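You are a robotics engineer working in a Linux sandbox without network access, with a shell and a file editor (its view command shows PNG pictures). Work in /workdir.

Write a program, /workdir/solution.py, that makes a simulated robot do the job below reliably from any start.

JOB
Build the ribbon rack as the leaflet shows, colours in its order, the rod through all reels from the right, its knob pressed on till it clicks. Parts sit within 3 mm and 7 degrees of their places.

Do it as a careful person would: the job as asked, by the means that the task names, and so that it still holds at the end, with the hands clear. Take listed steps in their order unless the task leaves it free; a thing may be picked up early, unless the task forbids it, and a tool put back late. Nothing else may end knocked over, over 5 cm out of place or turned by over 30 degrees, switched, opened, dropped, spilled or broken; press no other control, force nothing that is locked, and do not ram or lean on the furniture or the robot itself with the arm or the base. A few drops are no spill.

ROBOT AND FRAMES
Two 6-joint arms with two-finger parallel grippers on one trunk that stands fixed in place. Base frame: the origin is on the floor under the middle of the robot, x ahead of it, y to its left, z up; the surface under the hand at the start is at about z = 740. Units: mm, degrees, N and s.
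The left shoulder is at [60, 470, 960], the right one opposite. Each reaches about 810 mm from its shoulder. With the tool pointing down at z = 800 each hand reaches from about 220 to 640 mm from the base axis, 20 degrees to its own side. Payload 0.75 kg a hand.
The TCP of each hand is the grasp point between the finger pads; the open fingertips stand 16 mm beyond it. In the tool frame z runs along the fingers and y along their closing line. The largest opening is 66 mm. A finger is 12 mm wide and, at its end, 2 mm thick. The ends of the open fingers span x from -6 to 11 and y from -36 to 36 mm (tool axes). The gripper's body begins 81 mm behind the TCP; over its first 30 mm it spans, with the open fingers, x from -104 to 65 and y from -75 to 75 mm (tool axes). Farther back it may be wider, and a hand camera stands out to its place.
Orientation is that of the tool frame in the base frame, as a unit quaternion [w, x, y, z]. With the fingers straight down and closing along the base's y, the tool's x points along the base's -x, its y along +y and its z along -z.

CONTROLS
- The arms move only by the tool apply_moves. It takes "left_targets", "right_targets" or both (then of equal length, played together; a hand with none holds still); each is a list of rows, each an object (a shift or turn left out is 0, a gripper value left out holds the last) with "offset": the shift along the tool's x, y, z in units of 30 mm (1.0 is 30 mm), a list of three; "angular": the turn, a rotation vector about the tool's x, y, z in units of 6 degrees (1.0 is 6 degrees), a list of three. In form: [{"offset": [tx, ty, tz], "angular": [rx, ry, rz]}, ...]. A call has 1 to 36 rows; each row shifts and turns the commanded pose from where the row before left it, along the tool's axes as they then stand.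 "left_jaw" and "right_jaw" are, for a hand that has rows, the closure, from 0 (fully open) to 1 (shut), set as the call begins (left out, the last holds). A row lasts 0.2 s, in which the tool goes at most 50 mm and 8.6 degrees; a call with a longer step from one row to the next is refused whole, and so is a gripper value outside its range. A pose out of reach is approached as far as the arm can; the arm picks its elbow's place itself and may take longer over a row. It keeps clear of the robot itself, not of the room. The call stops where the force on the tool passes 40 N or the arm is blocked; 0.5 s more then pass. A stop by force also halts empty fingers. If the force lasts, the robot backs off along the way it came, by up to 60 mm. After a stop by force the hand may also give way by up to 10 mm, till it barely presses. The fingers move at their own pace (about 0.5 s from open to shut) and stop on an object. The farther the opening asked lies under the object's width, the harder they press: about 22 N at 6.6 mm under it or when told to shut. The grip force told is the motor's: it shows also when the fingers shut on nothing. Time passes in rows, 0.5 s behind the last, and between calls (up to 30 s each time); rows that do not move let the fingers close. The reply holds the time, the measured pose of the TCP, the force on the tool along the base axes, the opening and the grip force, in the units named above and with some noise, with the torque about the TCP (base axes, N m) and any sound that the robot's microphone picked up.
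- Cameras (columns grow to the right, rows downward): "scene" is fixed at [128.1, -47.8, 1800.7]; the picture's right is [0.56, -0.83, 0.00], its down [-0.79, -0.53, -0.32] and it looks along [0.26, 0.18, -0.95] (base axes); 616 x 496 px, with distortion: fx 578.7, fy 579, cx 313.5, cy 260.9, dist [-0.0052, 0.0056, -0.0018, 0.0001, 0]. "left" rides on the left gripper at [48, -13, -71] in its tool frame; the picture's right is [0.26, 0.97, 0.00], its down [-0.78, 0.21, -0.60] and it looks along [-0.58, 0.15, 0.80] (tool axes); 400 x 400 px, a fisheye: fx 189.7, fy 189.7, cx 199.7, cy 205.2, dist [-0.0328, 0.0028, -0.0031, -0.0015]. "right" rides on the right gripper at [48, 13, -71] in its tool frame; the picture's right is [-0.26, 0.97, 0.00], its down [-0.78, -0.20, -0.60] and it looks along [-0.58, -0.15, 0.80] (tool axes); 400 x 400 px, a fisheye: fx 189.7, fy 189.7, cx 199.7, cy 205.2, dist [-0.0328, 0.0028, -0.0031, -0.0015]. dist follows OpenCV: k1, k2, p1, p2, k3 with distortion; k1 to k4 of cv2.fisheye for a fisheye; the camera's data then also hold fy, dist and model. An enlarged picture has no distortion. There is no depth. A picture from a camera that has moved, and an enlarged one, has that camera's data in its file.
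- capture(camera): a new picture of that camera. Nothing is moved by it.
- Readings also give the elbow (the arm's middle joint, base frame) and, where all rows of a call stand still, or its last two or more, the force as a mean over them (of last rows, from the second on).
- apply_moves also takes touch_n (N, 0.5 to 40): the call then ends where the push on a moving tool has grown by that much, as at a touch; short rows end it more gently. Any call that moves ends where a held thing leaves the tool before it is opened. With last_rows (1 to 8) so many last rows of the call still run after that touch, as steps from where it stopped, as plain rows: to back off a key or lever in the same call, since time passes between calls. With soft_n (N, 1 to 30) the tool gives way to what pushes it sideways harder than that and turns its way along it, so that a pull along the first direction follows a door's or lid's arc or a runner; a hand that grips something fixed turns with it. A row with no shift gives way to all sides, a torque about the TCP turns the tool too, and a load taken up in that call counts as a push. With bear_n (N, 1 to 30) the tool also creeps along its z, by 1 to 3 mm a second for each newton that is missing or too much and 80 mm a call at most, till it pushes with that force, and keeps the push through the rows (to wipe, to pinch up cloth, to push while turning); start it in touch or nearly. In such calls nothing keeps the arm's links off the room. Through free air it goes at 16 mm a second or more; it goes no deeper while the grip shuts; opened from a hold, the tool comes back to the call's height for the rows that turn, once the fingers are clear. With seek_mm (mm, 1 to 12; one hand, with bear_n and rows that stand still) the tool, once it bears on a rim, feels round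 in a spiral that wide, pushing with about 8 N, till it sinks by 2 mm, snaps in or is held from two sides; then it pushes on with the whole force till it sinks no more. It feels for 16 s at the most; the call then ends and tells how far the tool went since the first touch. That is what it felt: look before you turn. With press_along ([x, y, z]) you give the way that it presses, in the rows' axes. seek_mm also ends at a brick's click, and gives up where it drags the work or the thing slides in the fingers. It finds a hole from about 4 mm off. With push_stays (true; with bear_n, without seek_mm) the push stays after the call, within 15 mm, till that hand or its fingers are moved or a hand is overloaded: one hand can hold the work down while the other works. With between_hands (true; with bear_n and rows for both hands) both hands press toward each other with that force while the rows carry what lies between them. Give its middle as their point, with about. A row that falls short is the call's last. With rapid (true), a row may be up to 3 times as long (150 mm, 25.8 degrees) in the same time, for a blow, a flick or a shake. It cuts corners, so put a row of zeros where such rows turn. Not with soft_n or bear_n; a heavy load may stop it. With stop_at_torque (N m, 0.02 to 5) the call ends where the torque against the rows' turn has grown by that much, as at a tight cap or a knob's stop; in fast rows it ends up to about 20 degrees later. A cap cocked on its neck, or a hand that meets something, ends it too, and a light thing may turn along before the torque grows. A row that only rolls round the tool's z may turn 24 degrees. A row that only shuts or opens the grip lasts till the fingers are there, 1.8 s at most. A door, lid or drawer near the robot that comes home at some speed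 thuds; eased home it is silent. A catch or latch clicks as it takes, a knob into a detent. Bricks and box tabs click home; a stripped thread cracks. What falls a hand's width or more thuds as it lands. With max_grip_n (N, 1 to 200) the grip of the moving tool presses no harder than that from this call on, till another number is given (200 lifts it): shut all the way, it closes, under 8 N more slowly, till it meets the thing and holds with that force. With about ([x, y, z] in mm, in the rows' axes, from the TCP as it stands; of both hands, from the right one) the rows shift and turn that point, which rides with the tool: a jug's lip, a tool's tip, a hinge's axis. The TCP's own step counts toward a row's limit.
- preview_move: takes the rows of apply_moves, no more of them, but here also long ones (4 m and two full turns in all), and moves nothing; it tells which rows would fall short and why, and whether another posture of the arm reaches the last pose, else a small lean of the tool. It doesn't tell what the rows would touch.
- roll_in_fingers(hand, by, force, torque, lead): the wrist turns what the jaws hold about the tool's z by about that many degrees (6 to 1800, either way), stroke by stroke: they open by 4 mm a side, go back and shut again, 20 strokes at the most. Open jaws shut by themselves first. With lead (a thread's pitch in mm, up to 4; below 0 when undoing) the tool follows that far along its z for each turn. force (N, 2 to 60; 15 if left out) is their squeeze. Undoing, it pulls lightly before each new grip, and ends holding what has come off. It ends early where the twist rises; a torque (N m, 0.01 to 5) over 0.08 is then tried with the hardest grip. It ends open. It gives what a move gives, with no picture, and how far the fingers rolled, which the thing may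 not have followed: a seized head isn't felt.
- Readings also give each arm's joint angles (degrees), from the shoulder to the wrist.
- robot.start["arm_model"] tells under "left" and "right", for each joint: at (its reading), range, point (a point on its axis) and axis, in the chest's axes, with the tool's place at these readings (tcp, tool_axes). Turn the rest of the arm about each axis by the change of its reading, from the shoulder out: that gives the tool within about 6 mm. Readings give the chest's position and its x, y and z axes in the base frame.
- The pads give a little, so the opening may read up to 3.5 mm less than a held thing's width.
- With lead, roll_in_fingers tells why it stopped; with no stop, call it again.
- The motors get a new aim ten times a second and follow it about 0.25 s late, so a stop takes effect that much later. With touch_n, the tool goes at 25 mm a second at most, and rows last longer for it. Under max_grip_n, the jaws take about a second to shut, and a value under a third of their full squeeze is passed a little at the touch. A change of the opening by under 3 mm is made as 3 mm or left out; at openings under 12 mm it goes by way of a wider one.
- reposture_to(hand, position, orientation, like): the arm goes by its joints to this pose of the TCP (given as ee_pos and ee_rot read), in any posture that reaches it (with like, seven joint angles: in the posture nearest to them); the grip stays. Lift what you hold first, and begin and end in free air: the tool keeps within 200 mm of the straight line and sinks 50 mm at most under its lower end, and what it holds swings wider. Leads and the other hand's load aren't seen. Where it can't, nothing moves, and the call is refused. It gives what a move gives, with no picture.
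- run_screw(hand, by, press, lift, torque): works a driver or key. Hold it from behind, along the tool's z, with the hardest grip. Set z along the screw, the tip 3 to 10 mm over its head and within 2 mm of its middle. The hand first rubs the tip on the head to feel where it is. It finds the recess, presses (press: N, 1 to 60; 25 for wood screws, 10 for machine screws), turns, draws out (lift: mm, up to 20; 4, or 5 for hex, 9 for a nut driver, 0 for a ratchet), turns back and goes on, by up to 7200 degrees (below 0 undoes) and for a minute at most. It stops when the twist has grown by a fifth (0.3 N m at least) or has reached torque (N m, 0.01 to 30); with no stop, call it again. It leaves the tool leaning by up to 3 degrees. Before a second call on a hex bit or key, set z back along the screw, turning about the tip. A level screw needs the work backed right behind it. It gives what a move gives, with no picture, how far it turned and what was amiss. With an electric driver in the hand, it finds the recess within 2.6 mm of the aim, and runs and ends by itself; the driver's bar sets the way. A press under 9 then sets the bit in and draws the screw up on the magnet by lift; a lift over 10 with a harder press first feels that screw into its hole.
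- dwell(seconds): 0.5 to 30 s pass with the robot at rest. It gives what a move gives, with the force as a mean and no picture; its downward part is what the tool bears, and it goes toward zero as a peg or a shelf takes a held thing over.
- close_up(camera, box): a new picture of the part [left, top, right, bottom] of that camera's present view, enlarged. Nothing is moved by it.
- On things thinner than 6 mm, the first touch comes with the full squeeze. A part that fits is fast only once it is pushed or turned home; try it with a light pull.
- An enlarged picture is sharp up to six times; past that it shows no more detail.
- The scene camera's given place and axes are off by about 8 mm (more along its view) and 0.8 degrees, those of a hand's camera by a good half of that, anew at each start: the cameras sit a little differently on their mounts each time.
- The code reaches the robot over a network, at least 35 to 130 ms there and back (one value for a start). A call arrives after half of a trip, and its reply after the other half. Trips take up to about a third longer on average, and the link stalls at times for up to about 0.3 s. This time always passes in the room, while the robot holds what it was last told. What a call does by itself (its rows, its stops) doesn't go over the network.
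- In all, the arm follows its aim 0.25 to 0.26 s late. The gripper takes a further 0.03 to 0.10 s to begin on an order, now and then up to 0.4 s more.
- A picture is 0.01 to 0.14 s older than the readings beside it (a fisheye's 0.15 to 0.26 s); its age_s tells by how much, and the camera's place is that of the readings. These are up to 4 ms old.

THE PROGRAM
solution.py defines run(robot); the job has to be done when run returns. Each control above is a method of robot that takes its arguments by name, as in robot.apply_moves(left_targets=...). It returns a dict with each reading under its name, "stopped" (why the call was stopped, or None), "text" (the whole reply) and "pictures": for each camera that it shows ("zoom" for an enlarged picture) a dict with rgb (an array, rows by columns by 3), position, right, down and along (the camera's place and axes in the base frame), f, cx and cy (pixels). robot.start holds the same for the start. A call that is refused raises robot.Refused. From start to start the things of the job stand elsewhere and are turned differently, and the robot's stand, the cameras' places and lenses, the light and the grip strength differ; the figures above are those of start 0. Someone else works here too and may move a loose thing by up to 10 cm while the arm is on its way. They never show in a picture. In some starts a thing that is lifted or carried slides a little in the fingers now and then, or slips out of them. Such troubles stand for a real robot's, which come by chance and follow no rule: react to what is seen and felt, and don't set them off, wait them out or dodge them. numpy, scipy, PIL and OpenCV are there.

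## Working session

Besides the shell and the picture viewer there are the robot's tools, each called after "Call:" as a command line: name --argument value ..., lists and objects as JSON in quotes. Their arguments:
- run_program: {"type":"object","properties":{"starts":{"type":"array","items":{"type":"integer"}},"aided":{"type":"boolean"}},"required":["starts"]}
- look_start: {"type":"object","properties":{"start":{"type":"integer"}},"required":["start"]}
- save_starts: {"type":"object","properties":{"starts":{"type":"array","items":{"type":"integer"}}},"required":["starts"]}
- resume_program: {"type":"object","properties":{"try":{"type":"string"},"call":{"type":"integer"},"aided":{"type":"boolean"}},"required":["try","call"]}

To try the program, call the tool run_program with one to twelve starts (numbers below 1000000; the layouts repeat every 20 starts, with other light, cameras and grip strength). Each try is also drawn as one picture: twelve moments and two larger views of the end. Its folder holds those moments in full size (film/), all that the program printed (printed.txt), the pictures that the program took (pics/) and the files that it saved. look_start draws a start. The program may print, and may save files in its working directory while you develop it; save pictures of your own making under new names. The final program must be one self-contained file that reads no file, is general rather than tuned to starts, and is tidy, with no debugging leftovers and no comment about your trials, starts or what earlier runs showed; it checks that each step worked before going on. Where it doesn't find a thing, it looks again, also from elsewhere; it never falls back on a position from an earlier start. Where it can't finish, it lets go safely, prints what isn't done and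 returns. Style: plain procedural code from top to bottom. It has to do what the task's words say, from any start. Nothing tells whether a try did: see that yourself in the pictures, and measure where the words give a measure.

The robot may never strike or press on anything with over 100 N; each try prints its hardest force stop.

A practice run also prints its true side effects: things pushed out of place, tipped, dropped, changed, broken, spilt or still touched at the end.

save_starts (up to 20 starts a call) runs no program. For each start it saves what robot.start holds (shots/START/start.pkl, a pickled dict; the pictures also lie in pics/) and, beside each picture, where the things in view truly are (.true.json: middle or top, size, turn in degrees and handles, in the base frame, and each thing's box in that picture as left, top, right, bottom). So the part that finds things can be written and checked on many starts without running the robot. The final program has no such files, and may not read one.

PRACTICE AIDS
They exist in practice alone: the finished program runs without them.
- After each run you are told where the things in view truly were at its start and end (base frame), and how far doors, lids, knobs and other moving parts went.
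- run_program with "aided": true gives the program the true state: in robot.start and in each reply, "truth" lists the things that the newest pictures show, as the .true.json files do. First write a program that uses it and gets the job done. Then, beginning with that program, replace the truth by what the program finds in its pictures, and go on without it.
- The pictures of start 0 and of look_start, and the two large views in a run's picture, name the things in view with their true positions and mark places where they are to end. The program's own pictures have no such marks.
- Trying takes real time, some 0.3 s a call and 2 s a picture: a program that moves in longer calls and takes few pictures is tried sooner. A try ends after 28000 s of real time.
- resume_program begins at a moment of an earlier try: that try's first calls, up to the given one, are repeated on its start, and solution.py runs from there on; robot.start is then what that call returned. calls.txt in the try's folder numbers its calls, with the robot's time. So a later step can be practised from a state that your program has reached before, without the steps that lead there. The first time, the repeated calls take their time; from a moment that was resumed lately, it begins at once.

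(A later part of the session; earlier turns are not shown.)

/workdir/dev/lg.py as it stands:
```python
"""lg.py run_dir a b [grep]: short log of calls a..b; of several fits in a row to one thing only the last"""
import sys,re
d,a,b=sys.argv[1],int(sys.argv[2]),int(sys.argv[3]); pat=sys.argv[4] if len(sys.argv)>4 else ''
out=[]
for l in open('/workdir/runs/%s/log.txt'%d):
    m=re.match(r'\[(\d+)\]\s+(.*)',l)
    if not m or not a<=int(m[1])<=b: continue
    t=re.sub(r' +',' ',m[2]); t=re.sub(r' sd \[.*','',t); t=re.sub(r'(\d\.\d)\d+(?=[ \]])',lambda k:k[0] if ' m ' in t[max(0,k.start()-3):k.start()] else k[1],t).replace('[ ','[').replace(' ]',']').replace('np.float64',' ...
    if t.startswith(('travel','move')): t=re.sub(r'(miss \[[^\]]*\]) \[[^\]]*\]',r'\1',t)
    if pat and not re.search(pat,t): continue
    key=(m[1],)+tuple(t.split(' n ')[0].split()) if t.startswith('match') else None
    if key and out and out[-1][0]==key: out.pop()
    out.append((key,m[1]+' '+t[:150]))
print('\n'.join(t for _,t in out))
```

```bash
cd /workdir/dev; for s in 26 37 38; do grep -E "WORK bar|SEAT bar|CENTRED" ../runs/026_start$s/log.txt | cut -c1-250; grep JUDGE ../runs/026_start$s/log.txt | cut -c1-420; done; python3 lg.py 026_start38 128 158 'WORK|settle|move|PRINT' | cut -c1-125 | head -24
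```

```text
[397]   CENTRED {'end 0': 0.7, 'end 1': 1.1, 'divider 0': 0.0, 'divider 1': -0.2, 'divider 2': -0.1, 'divider 3': -0.1, 'reel 0': 1.8, 'reel 1': -0.4, 'reel 2': -0.2, 'reel 3': -0.1, 'reel 4': 0.1, 'rod': -1.9, 'knob': -1.6}
[423]   WORK bar [ -2.    -0.57  35.16  -0.78  -1.27 179.73]
[424]   WORK bar [ -3.01  -0.13  34.3   -0.33  -2.23 179.75]
[426]   WORK bar [  0.81  -0.98  18.44  -1.4    0.72 179.91]
[427]   WORK bar [  0.58  -0.89  17.27  -0.16  -0.46 179.87]
[432]   WORK bar [  2.21   0.38   0.41  -1.68   0.67 179.65]
[433]   WORK bar [  2.11   0.52  -0.18  -0.47  -0.18 179.7 ]
[436]   SEAT bar [  2.04   0.85  -0.56  -0.41  -2.36 179.69]
[439] JUDGE {'end 0': [0.7, 0.2, 0.0], 'end 1': [-0.4, 0.8, 0.0], 'divider 0': [0.7, 0.4, 0.5], 'divider 1': [0.5, -0.1, 0.5], 'divider 2': [0.5, 0.4, 0.5], 'divider 3': [-0.7, 0.2, 0.5], 'reel 0': [1.6, -0.1, 0.2], 'reel 1': [-0.5, -0.1, 0.2], 'reel 2': [-0.7, -0.5, 0.2], 'reel 3': [-0.7, -0.0, 0.2], 'reel 4': [-0.9, -0.5, 0.2], 'rod': [0.1, -0.1, -0.5], 'knob': [-0.3, -0.6, -0.5], 'bar': [2.4, 0.5, 0.0]}
[399]   CENTRED {'end 0': 1.2, 'end 1': 1.8, 'divider 0': 0.1, 'divider 1': 0.2, 'divider 2': -0.0, 'divider 3': 0.0, 'reel 0': 2.3, 'reel 1': 0.2, 'reel 2': 0.7, 'reel 3': 0.2, 'reel 4': -0.5, 'rod': -1.7, 'knob': -1.4}
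[410]   WORK bar [ -2.7    1.09  34.91  -0.58  -1.95 179.45]
[411]   WORK bar [ -4.48   1.7   33.47  -0.22  -2.29 179.6 ]
[413]   WORK bar [ -0.46  -1.33  17.11  -1.03   0.38 179.71]
[414]   WORK bar [ -0.58  -1.21  16.01  -0.42  -0.55 179.83]
[417]   WORK bar [  1.46   0.22   1.82  -2.06   0.91 179.61]
[418]   WORK bar [  1.6    0.33   0.93  -1.48   0.06 179.79]
[421]   SEAT bar [  1.48   0.89  -0.82  -0.34  -2.18 179.81]
[424] JUDGE {'end 0': [-0.3, 0.0, 0.0], 'end 1': [0.3, -0.0, 0.0], 'divider 0': [0.5, 0.0, 0.5], 'divider 1': [-0.4, -0.3, 0.5], 'divider 2': [-0.3, 0.4, 0.5], 'divider 3': [-0.2, 0.1, 0.5], 'reel 0': [1.9, -0.2, 0.2], 'reel 1': [0.1, -0.7, 0.2], 'reel 2': [0.1, 0.0, 0.2], 'reel 3': [-0.7, -0.3, 0.2], 'reel 4': [-0.7, 0.4, 0.2], 'rod': [-0.2, 0.1, -0.5], 'knob': [-0.9, -1.3, -0.5], 'bar': [1.8, 0.0, 0.0]}
[534]   CENTRED {'end 0': 0.6, 'end 1': 0.4, 'divider 0': 0.0, 'divider 1': 0.2, 'divider 2': 0.1, 'divider 3': 0.1, 'reel 0': 2.1, 'reel 1': -1.1, 'reel 2': 0.1, 'reel 3': -0.2, 'reel 4': -0.7, 'rod': -2.4, 'knob': -2.1}
[546]   WORK bar [  2.74   4.96  40.72   0.93  -5.21 178.63]
[547]   WORK bar [  2.07   5.21  40.     0.43  -5.82 178.23]
[549]   WORK bar [  -1.4    -0.37   19.65   -0.69    0.21 -179.68]
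[550]   WORK bar [  -0.96   -0.36   18.3    -0.2     0.04 -179.74]
[555]   WORK bar [  1.23   1.11  -0.04   0.05  -0.24 179.74]
[556]   WORK bar [  0.77   1.17  -0.72  -0.8    0.15 179.66]
[559]   SEAT bar [  0.55   0.7   -0.86  -0.36  -2.   179.79]
[562] JUDGE {'end 0': [-0.1, 0.5, 0.0], 'end 1': [-0.1, 0.5, 0.0], 'divider 0': [0.2, 0.9, 0.5], 'divider 1': [0.6, 0.8, 0.5], 'divider 2': [0.0, 0.6, 0.5], 'divider 3': [-0.5, 0.3, 0.5], 'reel 0': [1.6, 0.7, 0.2], 'reel 1': [0.0, 0.3, 0.2], 'reel 2': [-0.6, 0.0, 0.2], 'reel 3': [-0.3, 0.9, 0.2], 'reel 4': [-0.9, 0.7, 0.2], 'rod': [0.1, 0.3, -0.5], 'knob': [-0.7, 1.1, -0.5], 'bar': [1.1, -0.2, 0.0]}
128 move left at [465.8 -39.5 842.6] miss [0.2 -0.8 0.4] F [-1.9, 2.0, -2.1] w 8.1
129 WORK end 1 [-0.8 2.1 17.9 2.9 -0.0 0.0]
132 settle left True 3 from [0.8 0.7 -0.6] [1.0 0.0 -0.0] to [0.1 0.2 1.3] [0.8 0.6 -0.3]
133 move left at [467.6 -43.2 829.8] miss [0.5 2.3 -6.4] F [-7.8, 9.3, 7.0] w 8.2
134 WORK end 1 [-0.1 2.9 5.9 1.8 2.0 -0.3]
135 move left at [468.3 -42.7 852.6] miss [-0.0 -0.3 2.5] F [2.5, -1.0, -3.2] w 8.1
136 WORK end 1 [0.6 1.5 28.1 0.4 0.7 -0.3]
137 move left at [466. -39.1 840.9] miss [-0.2 -1.4 2.7] F [3.0, -4.4, -2.4] w 8.1
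138 WORK end 1 [-1.0 3.2 16.3 3.5 0. 0.1]
140 settle left True 2 from [0.9 -0.3 1.4] [0.4 0. -0.1] to [-0.4 0.0 0.4] [0.2 0.1 0.0]
141 move left at [468.1 -44. 830.4] miss [-0.3 3.2 -6.8] F [-8.0, 8.4, 7.0] w 8.3
142 WORK end 1 [-0.0 3.0 6.4 1.5 2.4 -0.4]
143 move left at [469.5 -43.1 853.9] miss [-0.8 -0.5 1.6] F [3.3, -4.0, -2.3] w 8.1
144 WORK end 1 [1.3 3.5 29.4 1.3 0.3 -0.9]
145 move left at [465.1 -39.7 839.5] miss [0.7 -1.0 3.5] F [3.3, -7.5, -1.8] w 8.1
146 WORK end 1 [-0.1 0.9 15.8 2.5 -0.1 0.2]
148 settle left True 2 from [-0.0 2.0 1.2] [1.4 0.1 -0.2] to [0.2 0.1 -0.2] [0.1 -0. 0.0]
149 move left at [468.5 -42.8 830.3] miss [-0.3 1.8 -7.2] F [-6.7, 8.6, 6.6] w 8.2
150 WORK end 1 [-0.1 2.9 6.3 1.7 1.6 -0.3]
151 move left at [468.2 -42.5 853.3] miss [0.4 -0.1 1.9] F [0.2, -1.8, -2.5] w 8.1
152 WORK end 1 [0.9 1.6 28.9 1.1 0.3 -0.4]
153 move left at [465. -39.6 839.] miss [1.1 -1.1 4.3] F [4.5, -6.9, -1.1] w 8.1
154 WORK end 1 [-0.4 1.4 14.7 3.4 -0.0 -0.0]
155 settle left True 1 from [0.5 1.4 3.0] [0.5 0.0 0.0] to [0.5 0.4 1.3] [0.2 0.0 -0.1]
```

```bash
cd /workdir/dev; wc -l src/*.py; cat src/geo.py src/shape.py
```

```text
   202 src/belief.py
   185 src/debug.py
   289 src/find.py
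   167 src/fit.py
   121 src/geo.py
   204 src/grip.py
    94 src/handle.py
    75 src/main.py
   216 src/move.py
   176 src/parts.py
    86 src/room.py
   106 src/shape.py
   142 src/site.py
   359 src/steps.py
    23 src/truth.py
    75 src/x3.py
    71 src/x4.py
    16 src/x5.py
    23 src/x6.py
    24 src/x7.py
    13 src/x8.py
    12 src/x9.py
    67 src/x_collect.py
    57 src/x_collect2.py
    26 src/x_head.py
  2829 total
import numpy as np
import cv2
from scipy.optimize import linear_sum_assignment
from scipy.spatial import ConvexHull

SIDE = {"left": 1.0, "right": -1.0}
SHOULDER = {hand: np.array([60.0, 470.0 * side, 960.0]) for hand, side in SIDE.items()}
UPPER_ARM = np.array([59.6, 0.0, 300.0])
FOREARM = 300.0
ARM_REACH = np.linalg.norm(UPPER_ARM) + FOREARM
HAND = 199.7
JOINT_RANGE = np.radians([[-175, 175], [-104, 70], [2, 178], [-175, 175], [-105, 126], [-175, 175]])
EX, EY, EZ = np.eye(3)


def unit(v):
    v = np.asarray(v, float)
    return v / np.linalg.norm(v)


def rot(v):
    """Rotation matrix of a rotation vector (radians)."""
    return cv2.Rodrigues(np.asarray(v, float))[0]


def rotvec(R):
    angle = np.arccos(np.clip((np.trace(R) - 1) / 2, -1, 1))
    if angle > 3.0:
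        return cv2.Rodrigues(np.ascontiguousarray(R))[0].ravel()
    v = np.array([R[2, 1] - R[1, 2], R[0, 2] - R[2, 0], R[1, 0] - R[0, 1]]) / 2
    return v if angle < 1e-6 else v * angle / np.sin(angle)


def pose(p=(0, 0, 0), R=None):
    T = np.eye(4)
    T[:3, 3] = p
    if R is not None:
        T[:3, :3] = R
    return T


def turn(axis, degrees):
    return pose(R=rot(np.asarray(axis, float) * np.radians(degrees)))


def shift(x=0.0, y=0.0, z=0.0):
    return pose((x, y, z))


def inv(T):
    return pose(-T[:3, :3].T @ T[:3, 3], T[:3, :3].T)


def apply(T, points):
    return np.asarray(points, float) @ T[:3, :3].T + T[:3, 3]


def small(d):
    """Pose of six numbers: a shift (mm) and a rotation vector (radians)."""
    return pose(d[:3], rot(d[3:]))


def six(T):
    return np.concatenate([T[:3, 3], rotvec(T[:3, :3])])


def yaw_of(T):
    return np.degrees(np.arctan2(T[1, 0], T[0, 0]))


def wrap(degrees):
    return (degrees + 180) % 360 - 180


def from_quat(q):
    w, x, y, z = unit(q)
    return np.array([[1 - 2 * (y * y + z * z), 2 * (x * y - w * z), 2 * (x * z + w * y)],
                     [2 * (x * y + w * z), 1 - 2 * (x * x + z * z), 2 * (y * z - w * x)],
                     [2 * (x * z - w * y), 2 * (y * z + w * x), 1 - 2 * (x * x + y * y)]])


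def to_quat(R):
    v = rotvec(R)
    angle = np.linalg.norm(v)
    return [float(np.cos(angle / 2))] + [float(c) for c in v / max(angle, 1e-9) * np.sin(angle / 2)]


def about_y(a):
    return np.array([[np.cos(a), 0, np.sin(a)], [0, 1, 0], [-np.sin(a), 0, np.cos(a)]])


def about_z(a):
    return np.array([[np.cos(a), -np.sin(a), 0], [np.sin(a), np.cos(a), 0], [0, 0, 1]])


def chain(hand, q):
    """Tool pose at the joint angles q, with a point on each joint's axis and the axes."""
    shoulder = SHOULDER[hand]
    R1 = about_z(q[0]) @ about_y(q[1])
    elbow = shoulder + R1 @ UPPER_ARM
    R2 = R1 @ about_y(q[2])
    wrist = elbow + R2[:, 2] * FOREARM
    R4 = R2 @ about_z(q[3]) @ about_y(q[4])
    R5 = R4 @ about_z(q[5])
    points = np.array([shoulder, shoulder, elbow, wrist, wrist, wrist])
    axes = np.array([EZ, R1[:, 1], R1[:, 1], R2[:, 2], R4[:, 1], R4[:, 2]])
    return pose(wrist + R5[:, 2] * HAND, R5), points, axes


def joints_for(hand, T):
    """Joint angles (elbow up, wrist bent down) for a tool pose, and the reach left over in mm."""
    w = T[:3, 3] - T[:3, 2] * HAND - SHOULDER[hand]
    upper = np.linalg.norm(UPPER_ARM)
    crook = np.arctan2(UPPER_ARM[0], UPPER_ARM[2])
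    d = np.linalg.norm(w)
    bend = np.arccos(np.clip((d * d - upper ** 2 - FOREARM ** 2) / (2 * upper * FOREARM), -1, 1))
    lean = np.arctan2(np.hypot(w[0], w[1]), w[2]) - np.arctan2(FOREARM * np.sin(bend), upper + FOREARM * np.cos(bend))
    q = [np.arctan2(w[1], w[0]), lean - crook, bend + crook]
    W = (about_z(q[0]) @ about_y(q[1] + q[2])).T @ T[:3, :3]
    q += [np.arctan2(W[1, 2], W[0, 2]), np.arccos(np.clip(W[2, 2], -1, 1)), np.arctan2(W[2, 1], -W[2, 0])]
    return np.array(q), ARM_REACH - d


# ---------------------------------------------------------------- shapes of the parts
# A shape holds points along its edges (with their directions), convex solids that hide what is
# behind them, and round sides, whose outline depends on the view.

def new_shape():
    return {"points": np.zeros((0, 3)), "tangents": np.zeros((0, 3)), "grooves": np.zeros(0, bool),
            "solids": [], "corners": np.zeros((0, 3)), "rounds": []}


def add_line(shape, corners, closed=False, step=3.0, groove=False):
    corners = np.asarray(corners, float)
    if closed:
        corners = np.vstack([corners, corners[:1]])
    for a, b in zip(corners[:-1], corners[1:]):
        n = max(1, int(np.linalg.norm(b - a) / step))
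        shape["points"] = np.vstack([shape["points"], a + (b - a) * ((np.arange(n) + 0.5) / n)[:, None]])
        shape["tangents"] = np.vstack([shape["tangents"], np.tile(unit(b - a), (n, 1))])
        shape["grooves"] = np.append(shape["grooves"], [groove] * n)


def ring(x, y, z, radius, n=32):
    a = np.arange(n) * 2 * np.pi / n
    return np.column_stack([np.full(n, x), y + radius * np.cos(a), z + radius * np.sin(a)])


def add_ring(shape, x, y, z, radius, n=32):
    add_line(shape, ring(x, y, z, radius / np.cos(np.pi / n), n), closed=True, step=99)


def add_solid(shape, corners):
    planes = np.unique(ConvexHull(corners).equations.round(5), axis=0)
    centre = np.mean(corners, axis=0)
    shape["corners"] = np.vstack([shape["corners"], corners])
    shape["solids"].append((planes, centre, np.linalg.norm(np.asarray(corners) - centre, axis=1).max()))


def box_corners(xs, ys, zs):
    return np.array([[x, y, z] for x in xs for y in ys for z in zs], float)


def level_frame(xs, ys, z):
    return [[xs[0], ys[0], z], [xs[1], ys[0], z], [xs[1], ys[1], z], [xs[0], ys[1], z]]


def add_box(shape, xs, ys, zs, foot=False, step=3.0):
    add_solid(shape, box_corners(xs, ys, zs))
    add_line(shape, level_frame(xs, ys, zs[1]), True, step)
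    if foot:
        add_line(shape, level_frame(xs, ys, zs[0]), True, step)
    for x in xs:
        for y in ys:
            add_line(shape, [[x, y, zs[0]], [x, y, zs[1]]], step=step)


def add_round(shape, x0, x1, r0, r1=None):
    r1 = r0 if r1 is None else r1
    shape["rounds"].append((x0, x1, r0, r1, np.zeros(3)))
    add_solid(shape, np.vstack([ring(x0, 0, 0, r0, 16), ring(x1, 0, 0, r1, 16)]))


def joined(parts):
    """One shape of several, each given with the place of its origin."""
    shape = new_shape()
    for part, at in parts:
        for key, offset in (("points", at), ("corners", at), ("tangents", 0), ("grooves", False)):
            shape[key] = np.concatenate([shape[key], part[key] + offset])
        shape["rounds"] += [(*sizes, origin + at) for *sizes, origin in part["rounds"]]
        shape["solids"] += [(planes - np.outer(planes[:, :3] @ at, [0, 0, 0, 1]), centre + at, radius)
                            for planes, centre, radius in part["solids"]]
    return shape


def outline(shape, eye):
    """Edge points, directions and groove marks of a shape as seen from eye (in the shape's frame)."""
    points, tangents, grooves = [shape["points"]], [shape["tangents"]], [shape["grooves"]]
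    for x0, x1, r0, r1, origin in shape["rounds"]:
        ex, ey, ez = eye - origin
        cosine = (r0 + (r1 - r0) / (x1 - x0) * (ex - x0)) / max(np.hypot(ey, ez), 1e-6)
        if abs(cosine) < 0.98:
            n = max(min(6, int(abs(x1 - x0)) + 1), int(abs(x1 - x0) / 2.5))
            t = ((np.arange(n) + 0.5) / n)[:, None]
            for a in np.arctan2(ez, ey) + np.array([-1, 1]) * np.arccos(cosine):
                p, q = np.array([[x, r * np.cos(a), r * np.sin(a)] for x, r in ((x0, r0), (x1, r1))])
                points.append(origin + p + (q - p) * t)
                tangents.append(np.tile(unit(q - p), (n, 1)))
                grooves.append(np.zeros(n, bool))
    return np.vstack(points), np.vstack(tangents), np.concatenate(grooves)


def hidden(points, eye, solids, grown=-0.25):
    """Which points are hidden from eye by the solids, each grown by so many mm."""
    rays = points - eye
    lengths = np.linalg.norm(rays, axis=1)
    result = np.zeros(len(points), bool)
    for planes, centre, radius in solids:
        along = rays @ (centre - eye) / lengths
        near = np.flatnonzero((np.sum((centre - eye) ** 2) - along ** 2 < (radius + abs(grown)) ** 2) & ~result)
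        if len(near):
            rate = rays[near] @ planes[:, :3].T
            t = (grown - planes[:, :3] @ eye - planes[:, 3]) / np.where(np.abs(rate) < 1e-9, 1e-9, rate)
            first = np.where(rate <= -1e-9, t, 0).max(axis=1)
            last = np.where(rate > -1e-9, t, 1).min(axis=1)
            result[near] = first < last
    return result
```

```bash
cd /workdir/dev; cat src/parts.py src/fit.py
```

```text
# The rack's frame: origin under the middle of the base, x to the right, y to the back, z up.
# Every part has the same axes as it has in the finished rack.

TABLE = 740.0
WORKTOP = np.array([(x, y, TABLE) for x in range(190, 660, 5) for y in range(-480, 580, 5)])
WORKTOP_CELLS = (94, 212)
BASE_TOP = 18.0
SLOT_FLOOR = 8.0
END_X = (-80.0, 80.0)
DIVIDER_X = (-46.5, -15.5, 15.5, 46.5)
BAY_X = (-62.0, -31.0, 0.0, 31.0, 62.0)
ROD_Y = 10.0
HOLE_Z = 44.5
REEL_Z = 48.8
NOTCH_Y = -32.0
NOTCH_Z = 64.0
ROD_LENGTH = 184.0
REELS = ["reel %d" % k for k in range(5)]
PINCH = np.array([3.2, 0.0, 11.0])
ROD_Z = SLOT_FLOOR + HOLE_Z
SEAT = {"end 0": shift(END_X[0], 0, SLOT_FLOOR), "end 1": shift(END_X[1], 0, SLOT_FLOOR),
        **{"divider %d" % k: shift(x, ROD_Y, SLOT_FLOOR) for k, x in enumerate(DIVIDER_X)},
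        **{name: shift(x, ROD_Y, REEL_Z) for name, x in zip(REELS, BAY_X)},
        "rod": shift(84.5, ROD_Y, ROD_Z), "knob": shift(-95, ROD_Y, ROD_Z),
        "bar": shift(0, NOTCH_Y, SLOT_FLOOR + NOTCH_Z + 6)}


def base_shape():
    shape = new_shape()
    slots = sorted([(x, 4.87, -46.8, 46.8) for x in END_X] + [(x, 2.3, -20.9, 40.9) for x in DIVIDER_X])
    add_solid(shape, box_corners((-99.6, 99.6), (-57.6, 57.6), (0, SLOT_FLOOR)))
    add_line(shape, level_frame((-100, 100), (-58, 58), BASE_TOP - 1), True)
    add_line(shape, level_frame((-99.6, 99.6), (-57.6, 57.6), 0), True)
    walls = [-100] + [x + k * half for x, half, _, _ in slots for k in (-1, 1)] + [100]
    for xs in zip(walls[::2], walls[1::2]):
        add_solid(shape, box_corners(xs, (-58, 58), (0, BASE_TOP - 1)))
    for x, half, front, back in slots:
        add_line(shape, level_frame((x - half, x + half), (front, back), BASE_TOP - 1), True)
        for ys in ((-58, front), (back, 58)):
            add_solid(shape, box_corners((x - half - 1, x + half + 1), ys, (0, BASE_TOP - 1)))
            for side in (x - half - 0.6, x + half + 0.6):
                add_line(shape, [[side, ys[0] + 1, BASE_TOP], [side, ys[1] - 1, BASE_TOP]], groove=True)
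    for x in BAY_X:
        for y in (ROD_Y - 18, ROD_Y + 18):
            add_box(shape, (x - 12.2, x + 12.2), (y - 3, y + 3), (BASE_TOP - 1, 23.5))
    return shape


def plate_shape(half, profile, pieces, hole_y):
    shape = new_shape()
    for x in (-half, half):
        add_line(shape, [(x, y, z) for y, z in profile], True, 2.0)
        add_ring(shape, x, hole_y, HOLE_Z, 4.85, 12)
    for piece in pieces:
        add_solid(shape, [(x, y, z) for x in (-half, half) for y, z in piece])
    for y, z in profile:
        if z == 0 or len(pieces) > 1:
            add_line(shape, [(-half, y, z), (half, y, z)], step=1.3)
    return shape


def end_shape():
    back = [(46, 0), (46, 62), (41, 72), (32, 76), (-23.5, 76), (-25.5, 74)]
    notch = [(-25.5, NOTCH_Z), (-38.5, NOTCH_Z)]
    horn = [(-38.5, 74), (-40.5, 76), (-46, 76), (-46, 0)]
    pieces = [back + [(-25.5, 0)], notch + [(-46, 0), (46, 0)], horn + [(-38.5, 0)]]
    return plate_shape(4.5, back + notch + horn, pieces, ROD_Y)


def divider_shape():
    profile = [(-30, 0), (30, 0)] + [(30 * np.cos(a), 49.4 + 23.7 * np.sin(a)) for a in np.linspace(0, np.pi, 17)]
    return plate_shape(2.0, profile, [profile], 0.0)


def reel_shape():
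    shape = new_shape()
    add_round(shape, -10.3, 10.3, 27.5)
    for k in (-1, 1):
        add_round(shape, 10.3 * k, 12 * k, 29)
        for x, radius, n in ((12, 29, 64), (10.3, 29, 64), (10.2, 27.6, 48), (12, 20.9, 40), (12, 11, 24), (12, 6.35, 12)):
            add_ring(shape, k * x, 0, 0, radius, n)
    return shape


def rod_shape():
    """The origin is where the shaft meets the head; the tip points along -x."""
    shape = new_shape()
    add_round(shape, 6 - ROD_LENGTH, 0, 4)
    add_round(shape, -ROD_LENGTH, 6 - ROD_LENGTH, 1.6, 4)
    add_round(shape, 0.3, 17.6, 12)
    for x, radius, n in ((-ROD_LENGTH, 1.6, 8), (0.3, 11.7, 32), (17.6, 11.7, 32)):
        add_ring(shape, x, 0, 0, radius, n)
    return shape


def knob_shape():
    """The hole opens along +x."""
    shape = new_shape()
    add_round(shape, -8.8, 9.5, 12)
    add_round(shape, -10, -8.8, 10.8, 12)
    for x, radius in ((-10, 10.8), (-8.8, 12), (9.5, 12)):
        add_ring(shape, x, 0, 0, radius, 40)
    add_ring(shape, 9.5, 0, 0, 4.5, 16)
    return shape


def bar_shape():
    shape = new_shape()
    add_box(shape, (-94.8, 94.8), (-5.8, 5.8), (-5.8, 5.8), foot=True, step=2.0)
    return shape


def stand_shape():
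    shape = new_shape()
    add_box(shape, (-120, 120), (-40, 40), (0, 6), foot=True)
    for xs in ((-120, -105), (-95, -62.8), (-57.2, -22.8), (-17.2, 17.2), (22.8, 57.2), (62.8, 95), (105, 120)):
        add_box(shape, xs, (-40, 40), (6, 18.5))
    return shape


def cradle_shape():
    shape = new_shape()
    add_box(shape, (-135, 135), (-30, 30), (0, 5.5), foot=True)
    for ys in ((-23, -15), (15, 23)):
        add_box(shape, (-130, 130), ys, (5.5, 12.8))
    return shape


def rest_shape():
    shape = new_shape()
    add_box(shape, (-60, 60), (-55, 55), (0, 4), foot=True)
    for xs in ((-55, -45), (45, 55)):
        add_box(shape, xs, (-55, 55), (4, 15.7))
    return shape


def on_leaflet(across, up):
    return np.array([across, 0.53 * up, 0.848 * up])


def leaflet_shape():
    shape = new_shape()
    sheet = [on_leaflet(across, up) for across, up in ((-212.5, 0), (212.5, 0), (212.5, 298), (-212.5, 298))]
    add_line(shape, sheet, True, 6.0)
    add_solid(shape, np.vstack([sheet, sheet + 2 * EY]))
    return shape


def finger_shape(width):
    """Both fingers in the tool's frame, at an opening."""
    shape = new_shape()
    for k in (-1, 1):
        near, far, outer, near_root, far_root, outer_root = np.array([
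            [8.45, 0.2, 16.1], [-1.95, 0.2, 16.1], [8.45, 1.1, 16.1],
            [18.75, 6.1, -40], [-21.6, 5.5, -40], [18.75, 28.2, -40]]) * [1, k, 1] + [0, k * width / 2, 0]
        for edge in ((near, far), (near, near_root), (far, far_root), (outer, outer_root)):
            add_line(shape, edge, step=2.0)
        add_solid(shape, [near, far, outer, near_root, far_root, outer_root,
                          far + outer - near, far_root + outer_root - near_root])
        add_solid(shape, box_corners((-30, 26), k * (width / 2 + np.array([6.5, 33])), (-80, -41)))
    return shape


SHAPES = {"base": base_shape(), "end": end_shape(), "divider": divider_shape(), "reel": reel_shape(),
          "rod": rod_shape(), "knob": knob_shape(), "bar": bar_shape(), "stand": stand_shape(),
          "cradle": cradle_shape(), "rest": rest_shape(), "leaflet": leaflet_shape()}


def kind_of(name):
    return name.split()[0]


def shape_of(name):
    return SHAPES[kind_of(name)]


# ---------------------------------------------------------------- fitting shapes to pictures

def camera_pose(picture):
    U, _, V = np.linalg.svd(np.array([picture["right"], picture["down"], picture["along"]]).T)
    return pose(picture["position"], U @ V)


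def project(lens, points):
    """Pixels of points given in the camera's frame."""
    points = np.asarray(points, float)
    if lens.get("model") == "fisheye":
        r = np.hypot(points[..., 0], points[..., 1]) + 1e-9
        t = np.arctan2(r, points[..., 2])
        k = lens["dist"]
        scale = t * (1 + k[0] * t ** 2 + k[1] * t ** 4 + k[2] * t ** 6 + k[3] * t ** 8) / r
    else:
        scale = 1 / np.maximum(points[..., 2], 1e-3)
    return points[..., :2] * (scale * lens["f"])[..., None] + [lens["cx"], lens["cy"]]


def prepare(picture):
    """A picture with the slopes of its brightness and of its two colour differences."""
    view = {k: picture[k] for k in ("rgb", "f", "cx", "cy", "model", "dist") if k in picture}
    rgb = picture["rgb"].astype(np.float32)
    logs = np.log(cv2.GaussianBlur(rgb, (0, 0), 0.8) + 0.25 * np.median(rgb) + 4)
    red, green, blue = cv2.split(logs)
    layers = cv2.merge([(red + green + blue) / 3, 1.3 * (red - green), 0.9 * ((red + green) / 2 - blue)])
    view["dx"] = cv2.Sobel(layers, cv2.CV_32F, 1, 0, scale=1 / 8)
    view["dy"] = cv2.Sobel(layers, cv2.CV_32F, 0, 1, scale=1 / 8)
    view["light"], view["layers"] = layers[..., 0].copy(), layers
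    view["grain"] = max(float(np.median(np.linalg.norm(view["dx"], axis=2))), 0.002)
    return view


def sample(image, pixels):
    pixels = pixels.astype(np.float32)
    return cv2.remap(image, pixels[..., 0], pixels[..., 1], cv2.INTER_LINEAR, borderMode=cv2.BORDER_REPLICATE)


def in_picture(view, pixels, margin=3):
    height, width = view["rgb"].shape[:2]
    return np.all((pixels > margin) & (pixels < np.array([width, height]) - 1 - margin), axis=-1)


def visible_edges(view, shape, T, others):
    """The edge points of a shape at T (camera frame) that show, given other (shape, pose, margin)s."""
    eye = inv(T)[:3, 3]
    points, tangents, grooves = outline(shape, eye)
    seen = apply(T, points)
    keep = (seen[:, 2] > 15) & in_picture(view, project(view, seen))
    keep[keep] = ~hidden(points[keep], eye, shape["solids"])
    for other, place, margin in others:
        back = inv(place)
        keep[keep] = ~hidden(apply(back, seen[keep]), back[:3, 3], other["solids"], margin)
    return points[keep], tangents[keep], grooves[keep]


def linearise(view, T, points, tangents):
    """Pixels of edge points, the edges' normals there, and the pixels' change with the shape's six numbers."""
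    seen = apply(T, points)
    pixels = project(view, seen)
    by_axis = np.stack([project(view, seen + 0.01 * T[:3, k]) - pixels for k in range(3)], axis=2) * 100
    along = np.einsum("nij,nj->ni", by_axis, tangents)
    normals = along[:, ::-1] * [1, -1] / (np.linalg.norm(along, axis=1, keepdims=True) + 1e-9)
    return pixels, normals, np.concatenate([by_axis, np.cross(points[:, None, :], by_axis)], axis=2)


def edge_candidates(view, pixels, normals, grooves, reach):
    """Offsets along each normal of the four strongest edges (or dark lines) nearby, and their strengths."""
    steps = np.arange(-reach - 1, reach + 1.01, 0.5)
    across = normals[:, ::-1] * [1, -1]
    at = pixels[:, None, :] + steps[None, :, None] * normals[:, None, :]
    lanes = [at + k * across[:, None, :] for k in (-1.5, 0, 1.5)]
    dx, dy = (sum(sample(view[name], lane) for lane in lanes) / 3 for name in ("dx", "dy"))
    response = np.linalg.norm(dx * normals[:, None, :1] + dy * normals[:, None, 1:], axis=2)
    response -= np.linalg.norm(dx * across[:, None, :1] + dy * across[:, None, 1:], axis=2)
    if grooves.any():
        line, side = at[grooves], 2.0 * normals[grooves][:, None, :]
        left, middle, right = (sample(view["light"], line + k * side) for k in (-1, 0, 1))
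        response[grooves] = ((left + right) / 2 - middle - 0.25 * np.abs(left - right)) / 2
    before, here, after = response[:, :-2], response[:, 1:-1], response[:, 2:]
    peaks = np.where((here > before) & (here >= after), here, 0)
    offsets = steps[1:-1] + 0.25 * (before - after) / np.minimum(before - 2 * here + after, -1e-9)
    best = np.argsort(-peaks, axis=1)[:, :4]
    excess = np.maximum(np.take_along_axis(peaks, best, 1) - 1.2 * view["grain"], 0)
    return np.clip(np.take_along_axis(offsets, best, 1), -reach - 2, reach + 2), excess / (excess + 0.02)


def edge_maps(view, blur, masks=(1,) * 8):
    """For eight directions, how near each pixel is to an edge with that normal."""
    maps = []
    for a, mask in zip(np.arange(8) * np.pi / 8, masks):
        c, s = np.float32(np.cos(a)), np.float32(np.sin(a))
        response = np.linalg.norm(view["dx"] * c + view["dy"] * s, axis=2)
        response -= np.linalg.norm(view["dy"] * c - view["dx"] * s, axis=2) + 1.5 * view["grain"]
        response = np.maximum(response, 0) * mask
        response = cv2.dilate(response / (response + np.float32(0.025)), np.ones((blur, blur), np.uint8))
        maps.append(cv2.GaussianBlur(response, (0, 0), blur / 2))
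    return np.array(maps)


def direction_bins(normals):
    return np.round(np.arctan2(normals[:, 1], normals[:, 0]) * 8 / np.pi).astype(int) % 8


def search_pose(view, pixels, normals, change, spread):
    """The few changes of pose within the spread (a covariance) that lay most edge points on edges."""
    rng = np.random.default_rng(0)
    root, some = np.linalg.cholesky(spread), rng.permutation(len(pixels))[:250]
    pixels, bins, change = pixels[some], direction_bins(normals[some]), change[some] @ root
    power, ways = np.linalg.eigh(np.einsum("nij,nik->jk", change, change) / len(change))
    sizes = np.sqrt(np.maximum(power, 1e-9))
    if sizes.max() < 1.5:
        return [np.zeros(6)]
    tries = 1.25 * rng.standard_normal((3000, 6)) * np.minimum(1, sizes / 4) @ ways.T
    for blur in (7, 5, 3, 3):
        if blur not in view:
            view[blur] = edge_maps(view, blur)
        maps, at = view[blur], np.rint(pixels[:, :, None] + change @ tries.T).astype(int)
        score = maps[bins[:, None], np.clip(at[:, 1], 0, maps.shape[1] - 1), np.clip(at[:, 0], 0, maps.shape[2] - 1)]
        ranked, kept = tries[np.argsort(0.002 * np.sum(tries ** 2, axis=1) - score.mean(axis=0))[:400]], []
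        while len(ranked) and len(kept) < 12:
            kept.append(ranked[0])
            ranked = ranked[np.linalg.norm((ranked - ranked[0]) @ ways * sizes, axis=1) > 1.5 * blur]
        jitter = rng.standard_normal((len(kept), 120, 6)) * np.minimum(0.6, 0.45 * blur / sizes) @ ways.T
        tries = np.vstack([kept, (np.array(kept)[:, None, :] + jitter).reshape(-1, 6)])
    return [root @ k for k in kept[:3]]


def refine_pose(view, shape, T0, spread, others, change):
    """Pulls a shape onto the edges in a picture. The pose is T0 @ small(change), in the camera's frame."""
    stiffness = np.linalg.inv(spread)
    for reach, widths in ((6, (3.0, 2.2, 1.6, 1.2)), (3, (1.2, 0.9, 0.7, 0.6, 0.6))):
        T = T0 @ small(change)
        points, tangents, grooves = visible_edges(view, shape, T, others)
        if len(points) < 12:
            return None
        pixels, normals, by_pose = linearise(view, T, points, tangents)
        offsets, strengths = edge_candidates(view, pixels, normals, grooves, reach)
        rows, step = np.einsum("ni,nij->nj", normals, by_pose), np.zeros(6)
        for width in widths:
            misses = offsets - (rows @ step)[:, None]
            shares = strengths * np.exp(-0.5 * (misses / width) ** 2)
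            total = shares.sum(axis=1)
            weights = total / (total + 0.15) / max(1, len(rows) / 150)
            targets = (shares * offsets).sum(axis=1) / (total + 1e-12)
            info = rows.T @ (rows * weights[:, None])
            step = np.linalg.solve(info + stiffness, rows.T @ (weights * targets) - stiffness @ change)
        change = six(small(change) @ small(step))
    support = (strengths * np.exp(-0.5 * (offsets - (rows @ step)[:, None]) ** 2)).max(axis=1)
    return {"pose": T0 @ small(change), "change": change, "info": info, "count": len(rows),
            "match": float(support.mean()), "odd": float(change @ stiffness @ change)}


def fit_shape(view, shape, T0, spread, others=(), aside=np.inf):
    """Best pose of a shape near T0 (camera frame) in a picture, or None.
    It is sought no farther than about aside (mm) across the line of sight."""
    points, tangents, _ = visible_edges(view, shape, T0, others)
    if len(points) < 12:
        return None
    ray, narrow = unit(inv(T0)[:3, 3]), np.linalg.inv(spread)
    narrow[:3, :3] += (np.eye(3) - np.outer(ray, ray)) / aside ** 2
    starts = search_pose(view, *linearise(view, T0, points, tangents), np.linalg.inv(narrow))
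    fits = [refine_pose(view, shape, T0, spread, others, start) for start in starts]
    return max((f for f in fits if f), key=lambda f: f["match"] - 0.002 * f["odd"], default=None)
```

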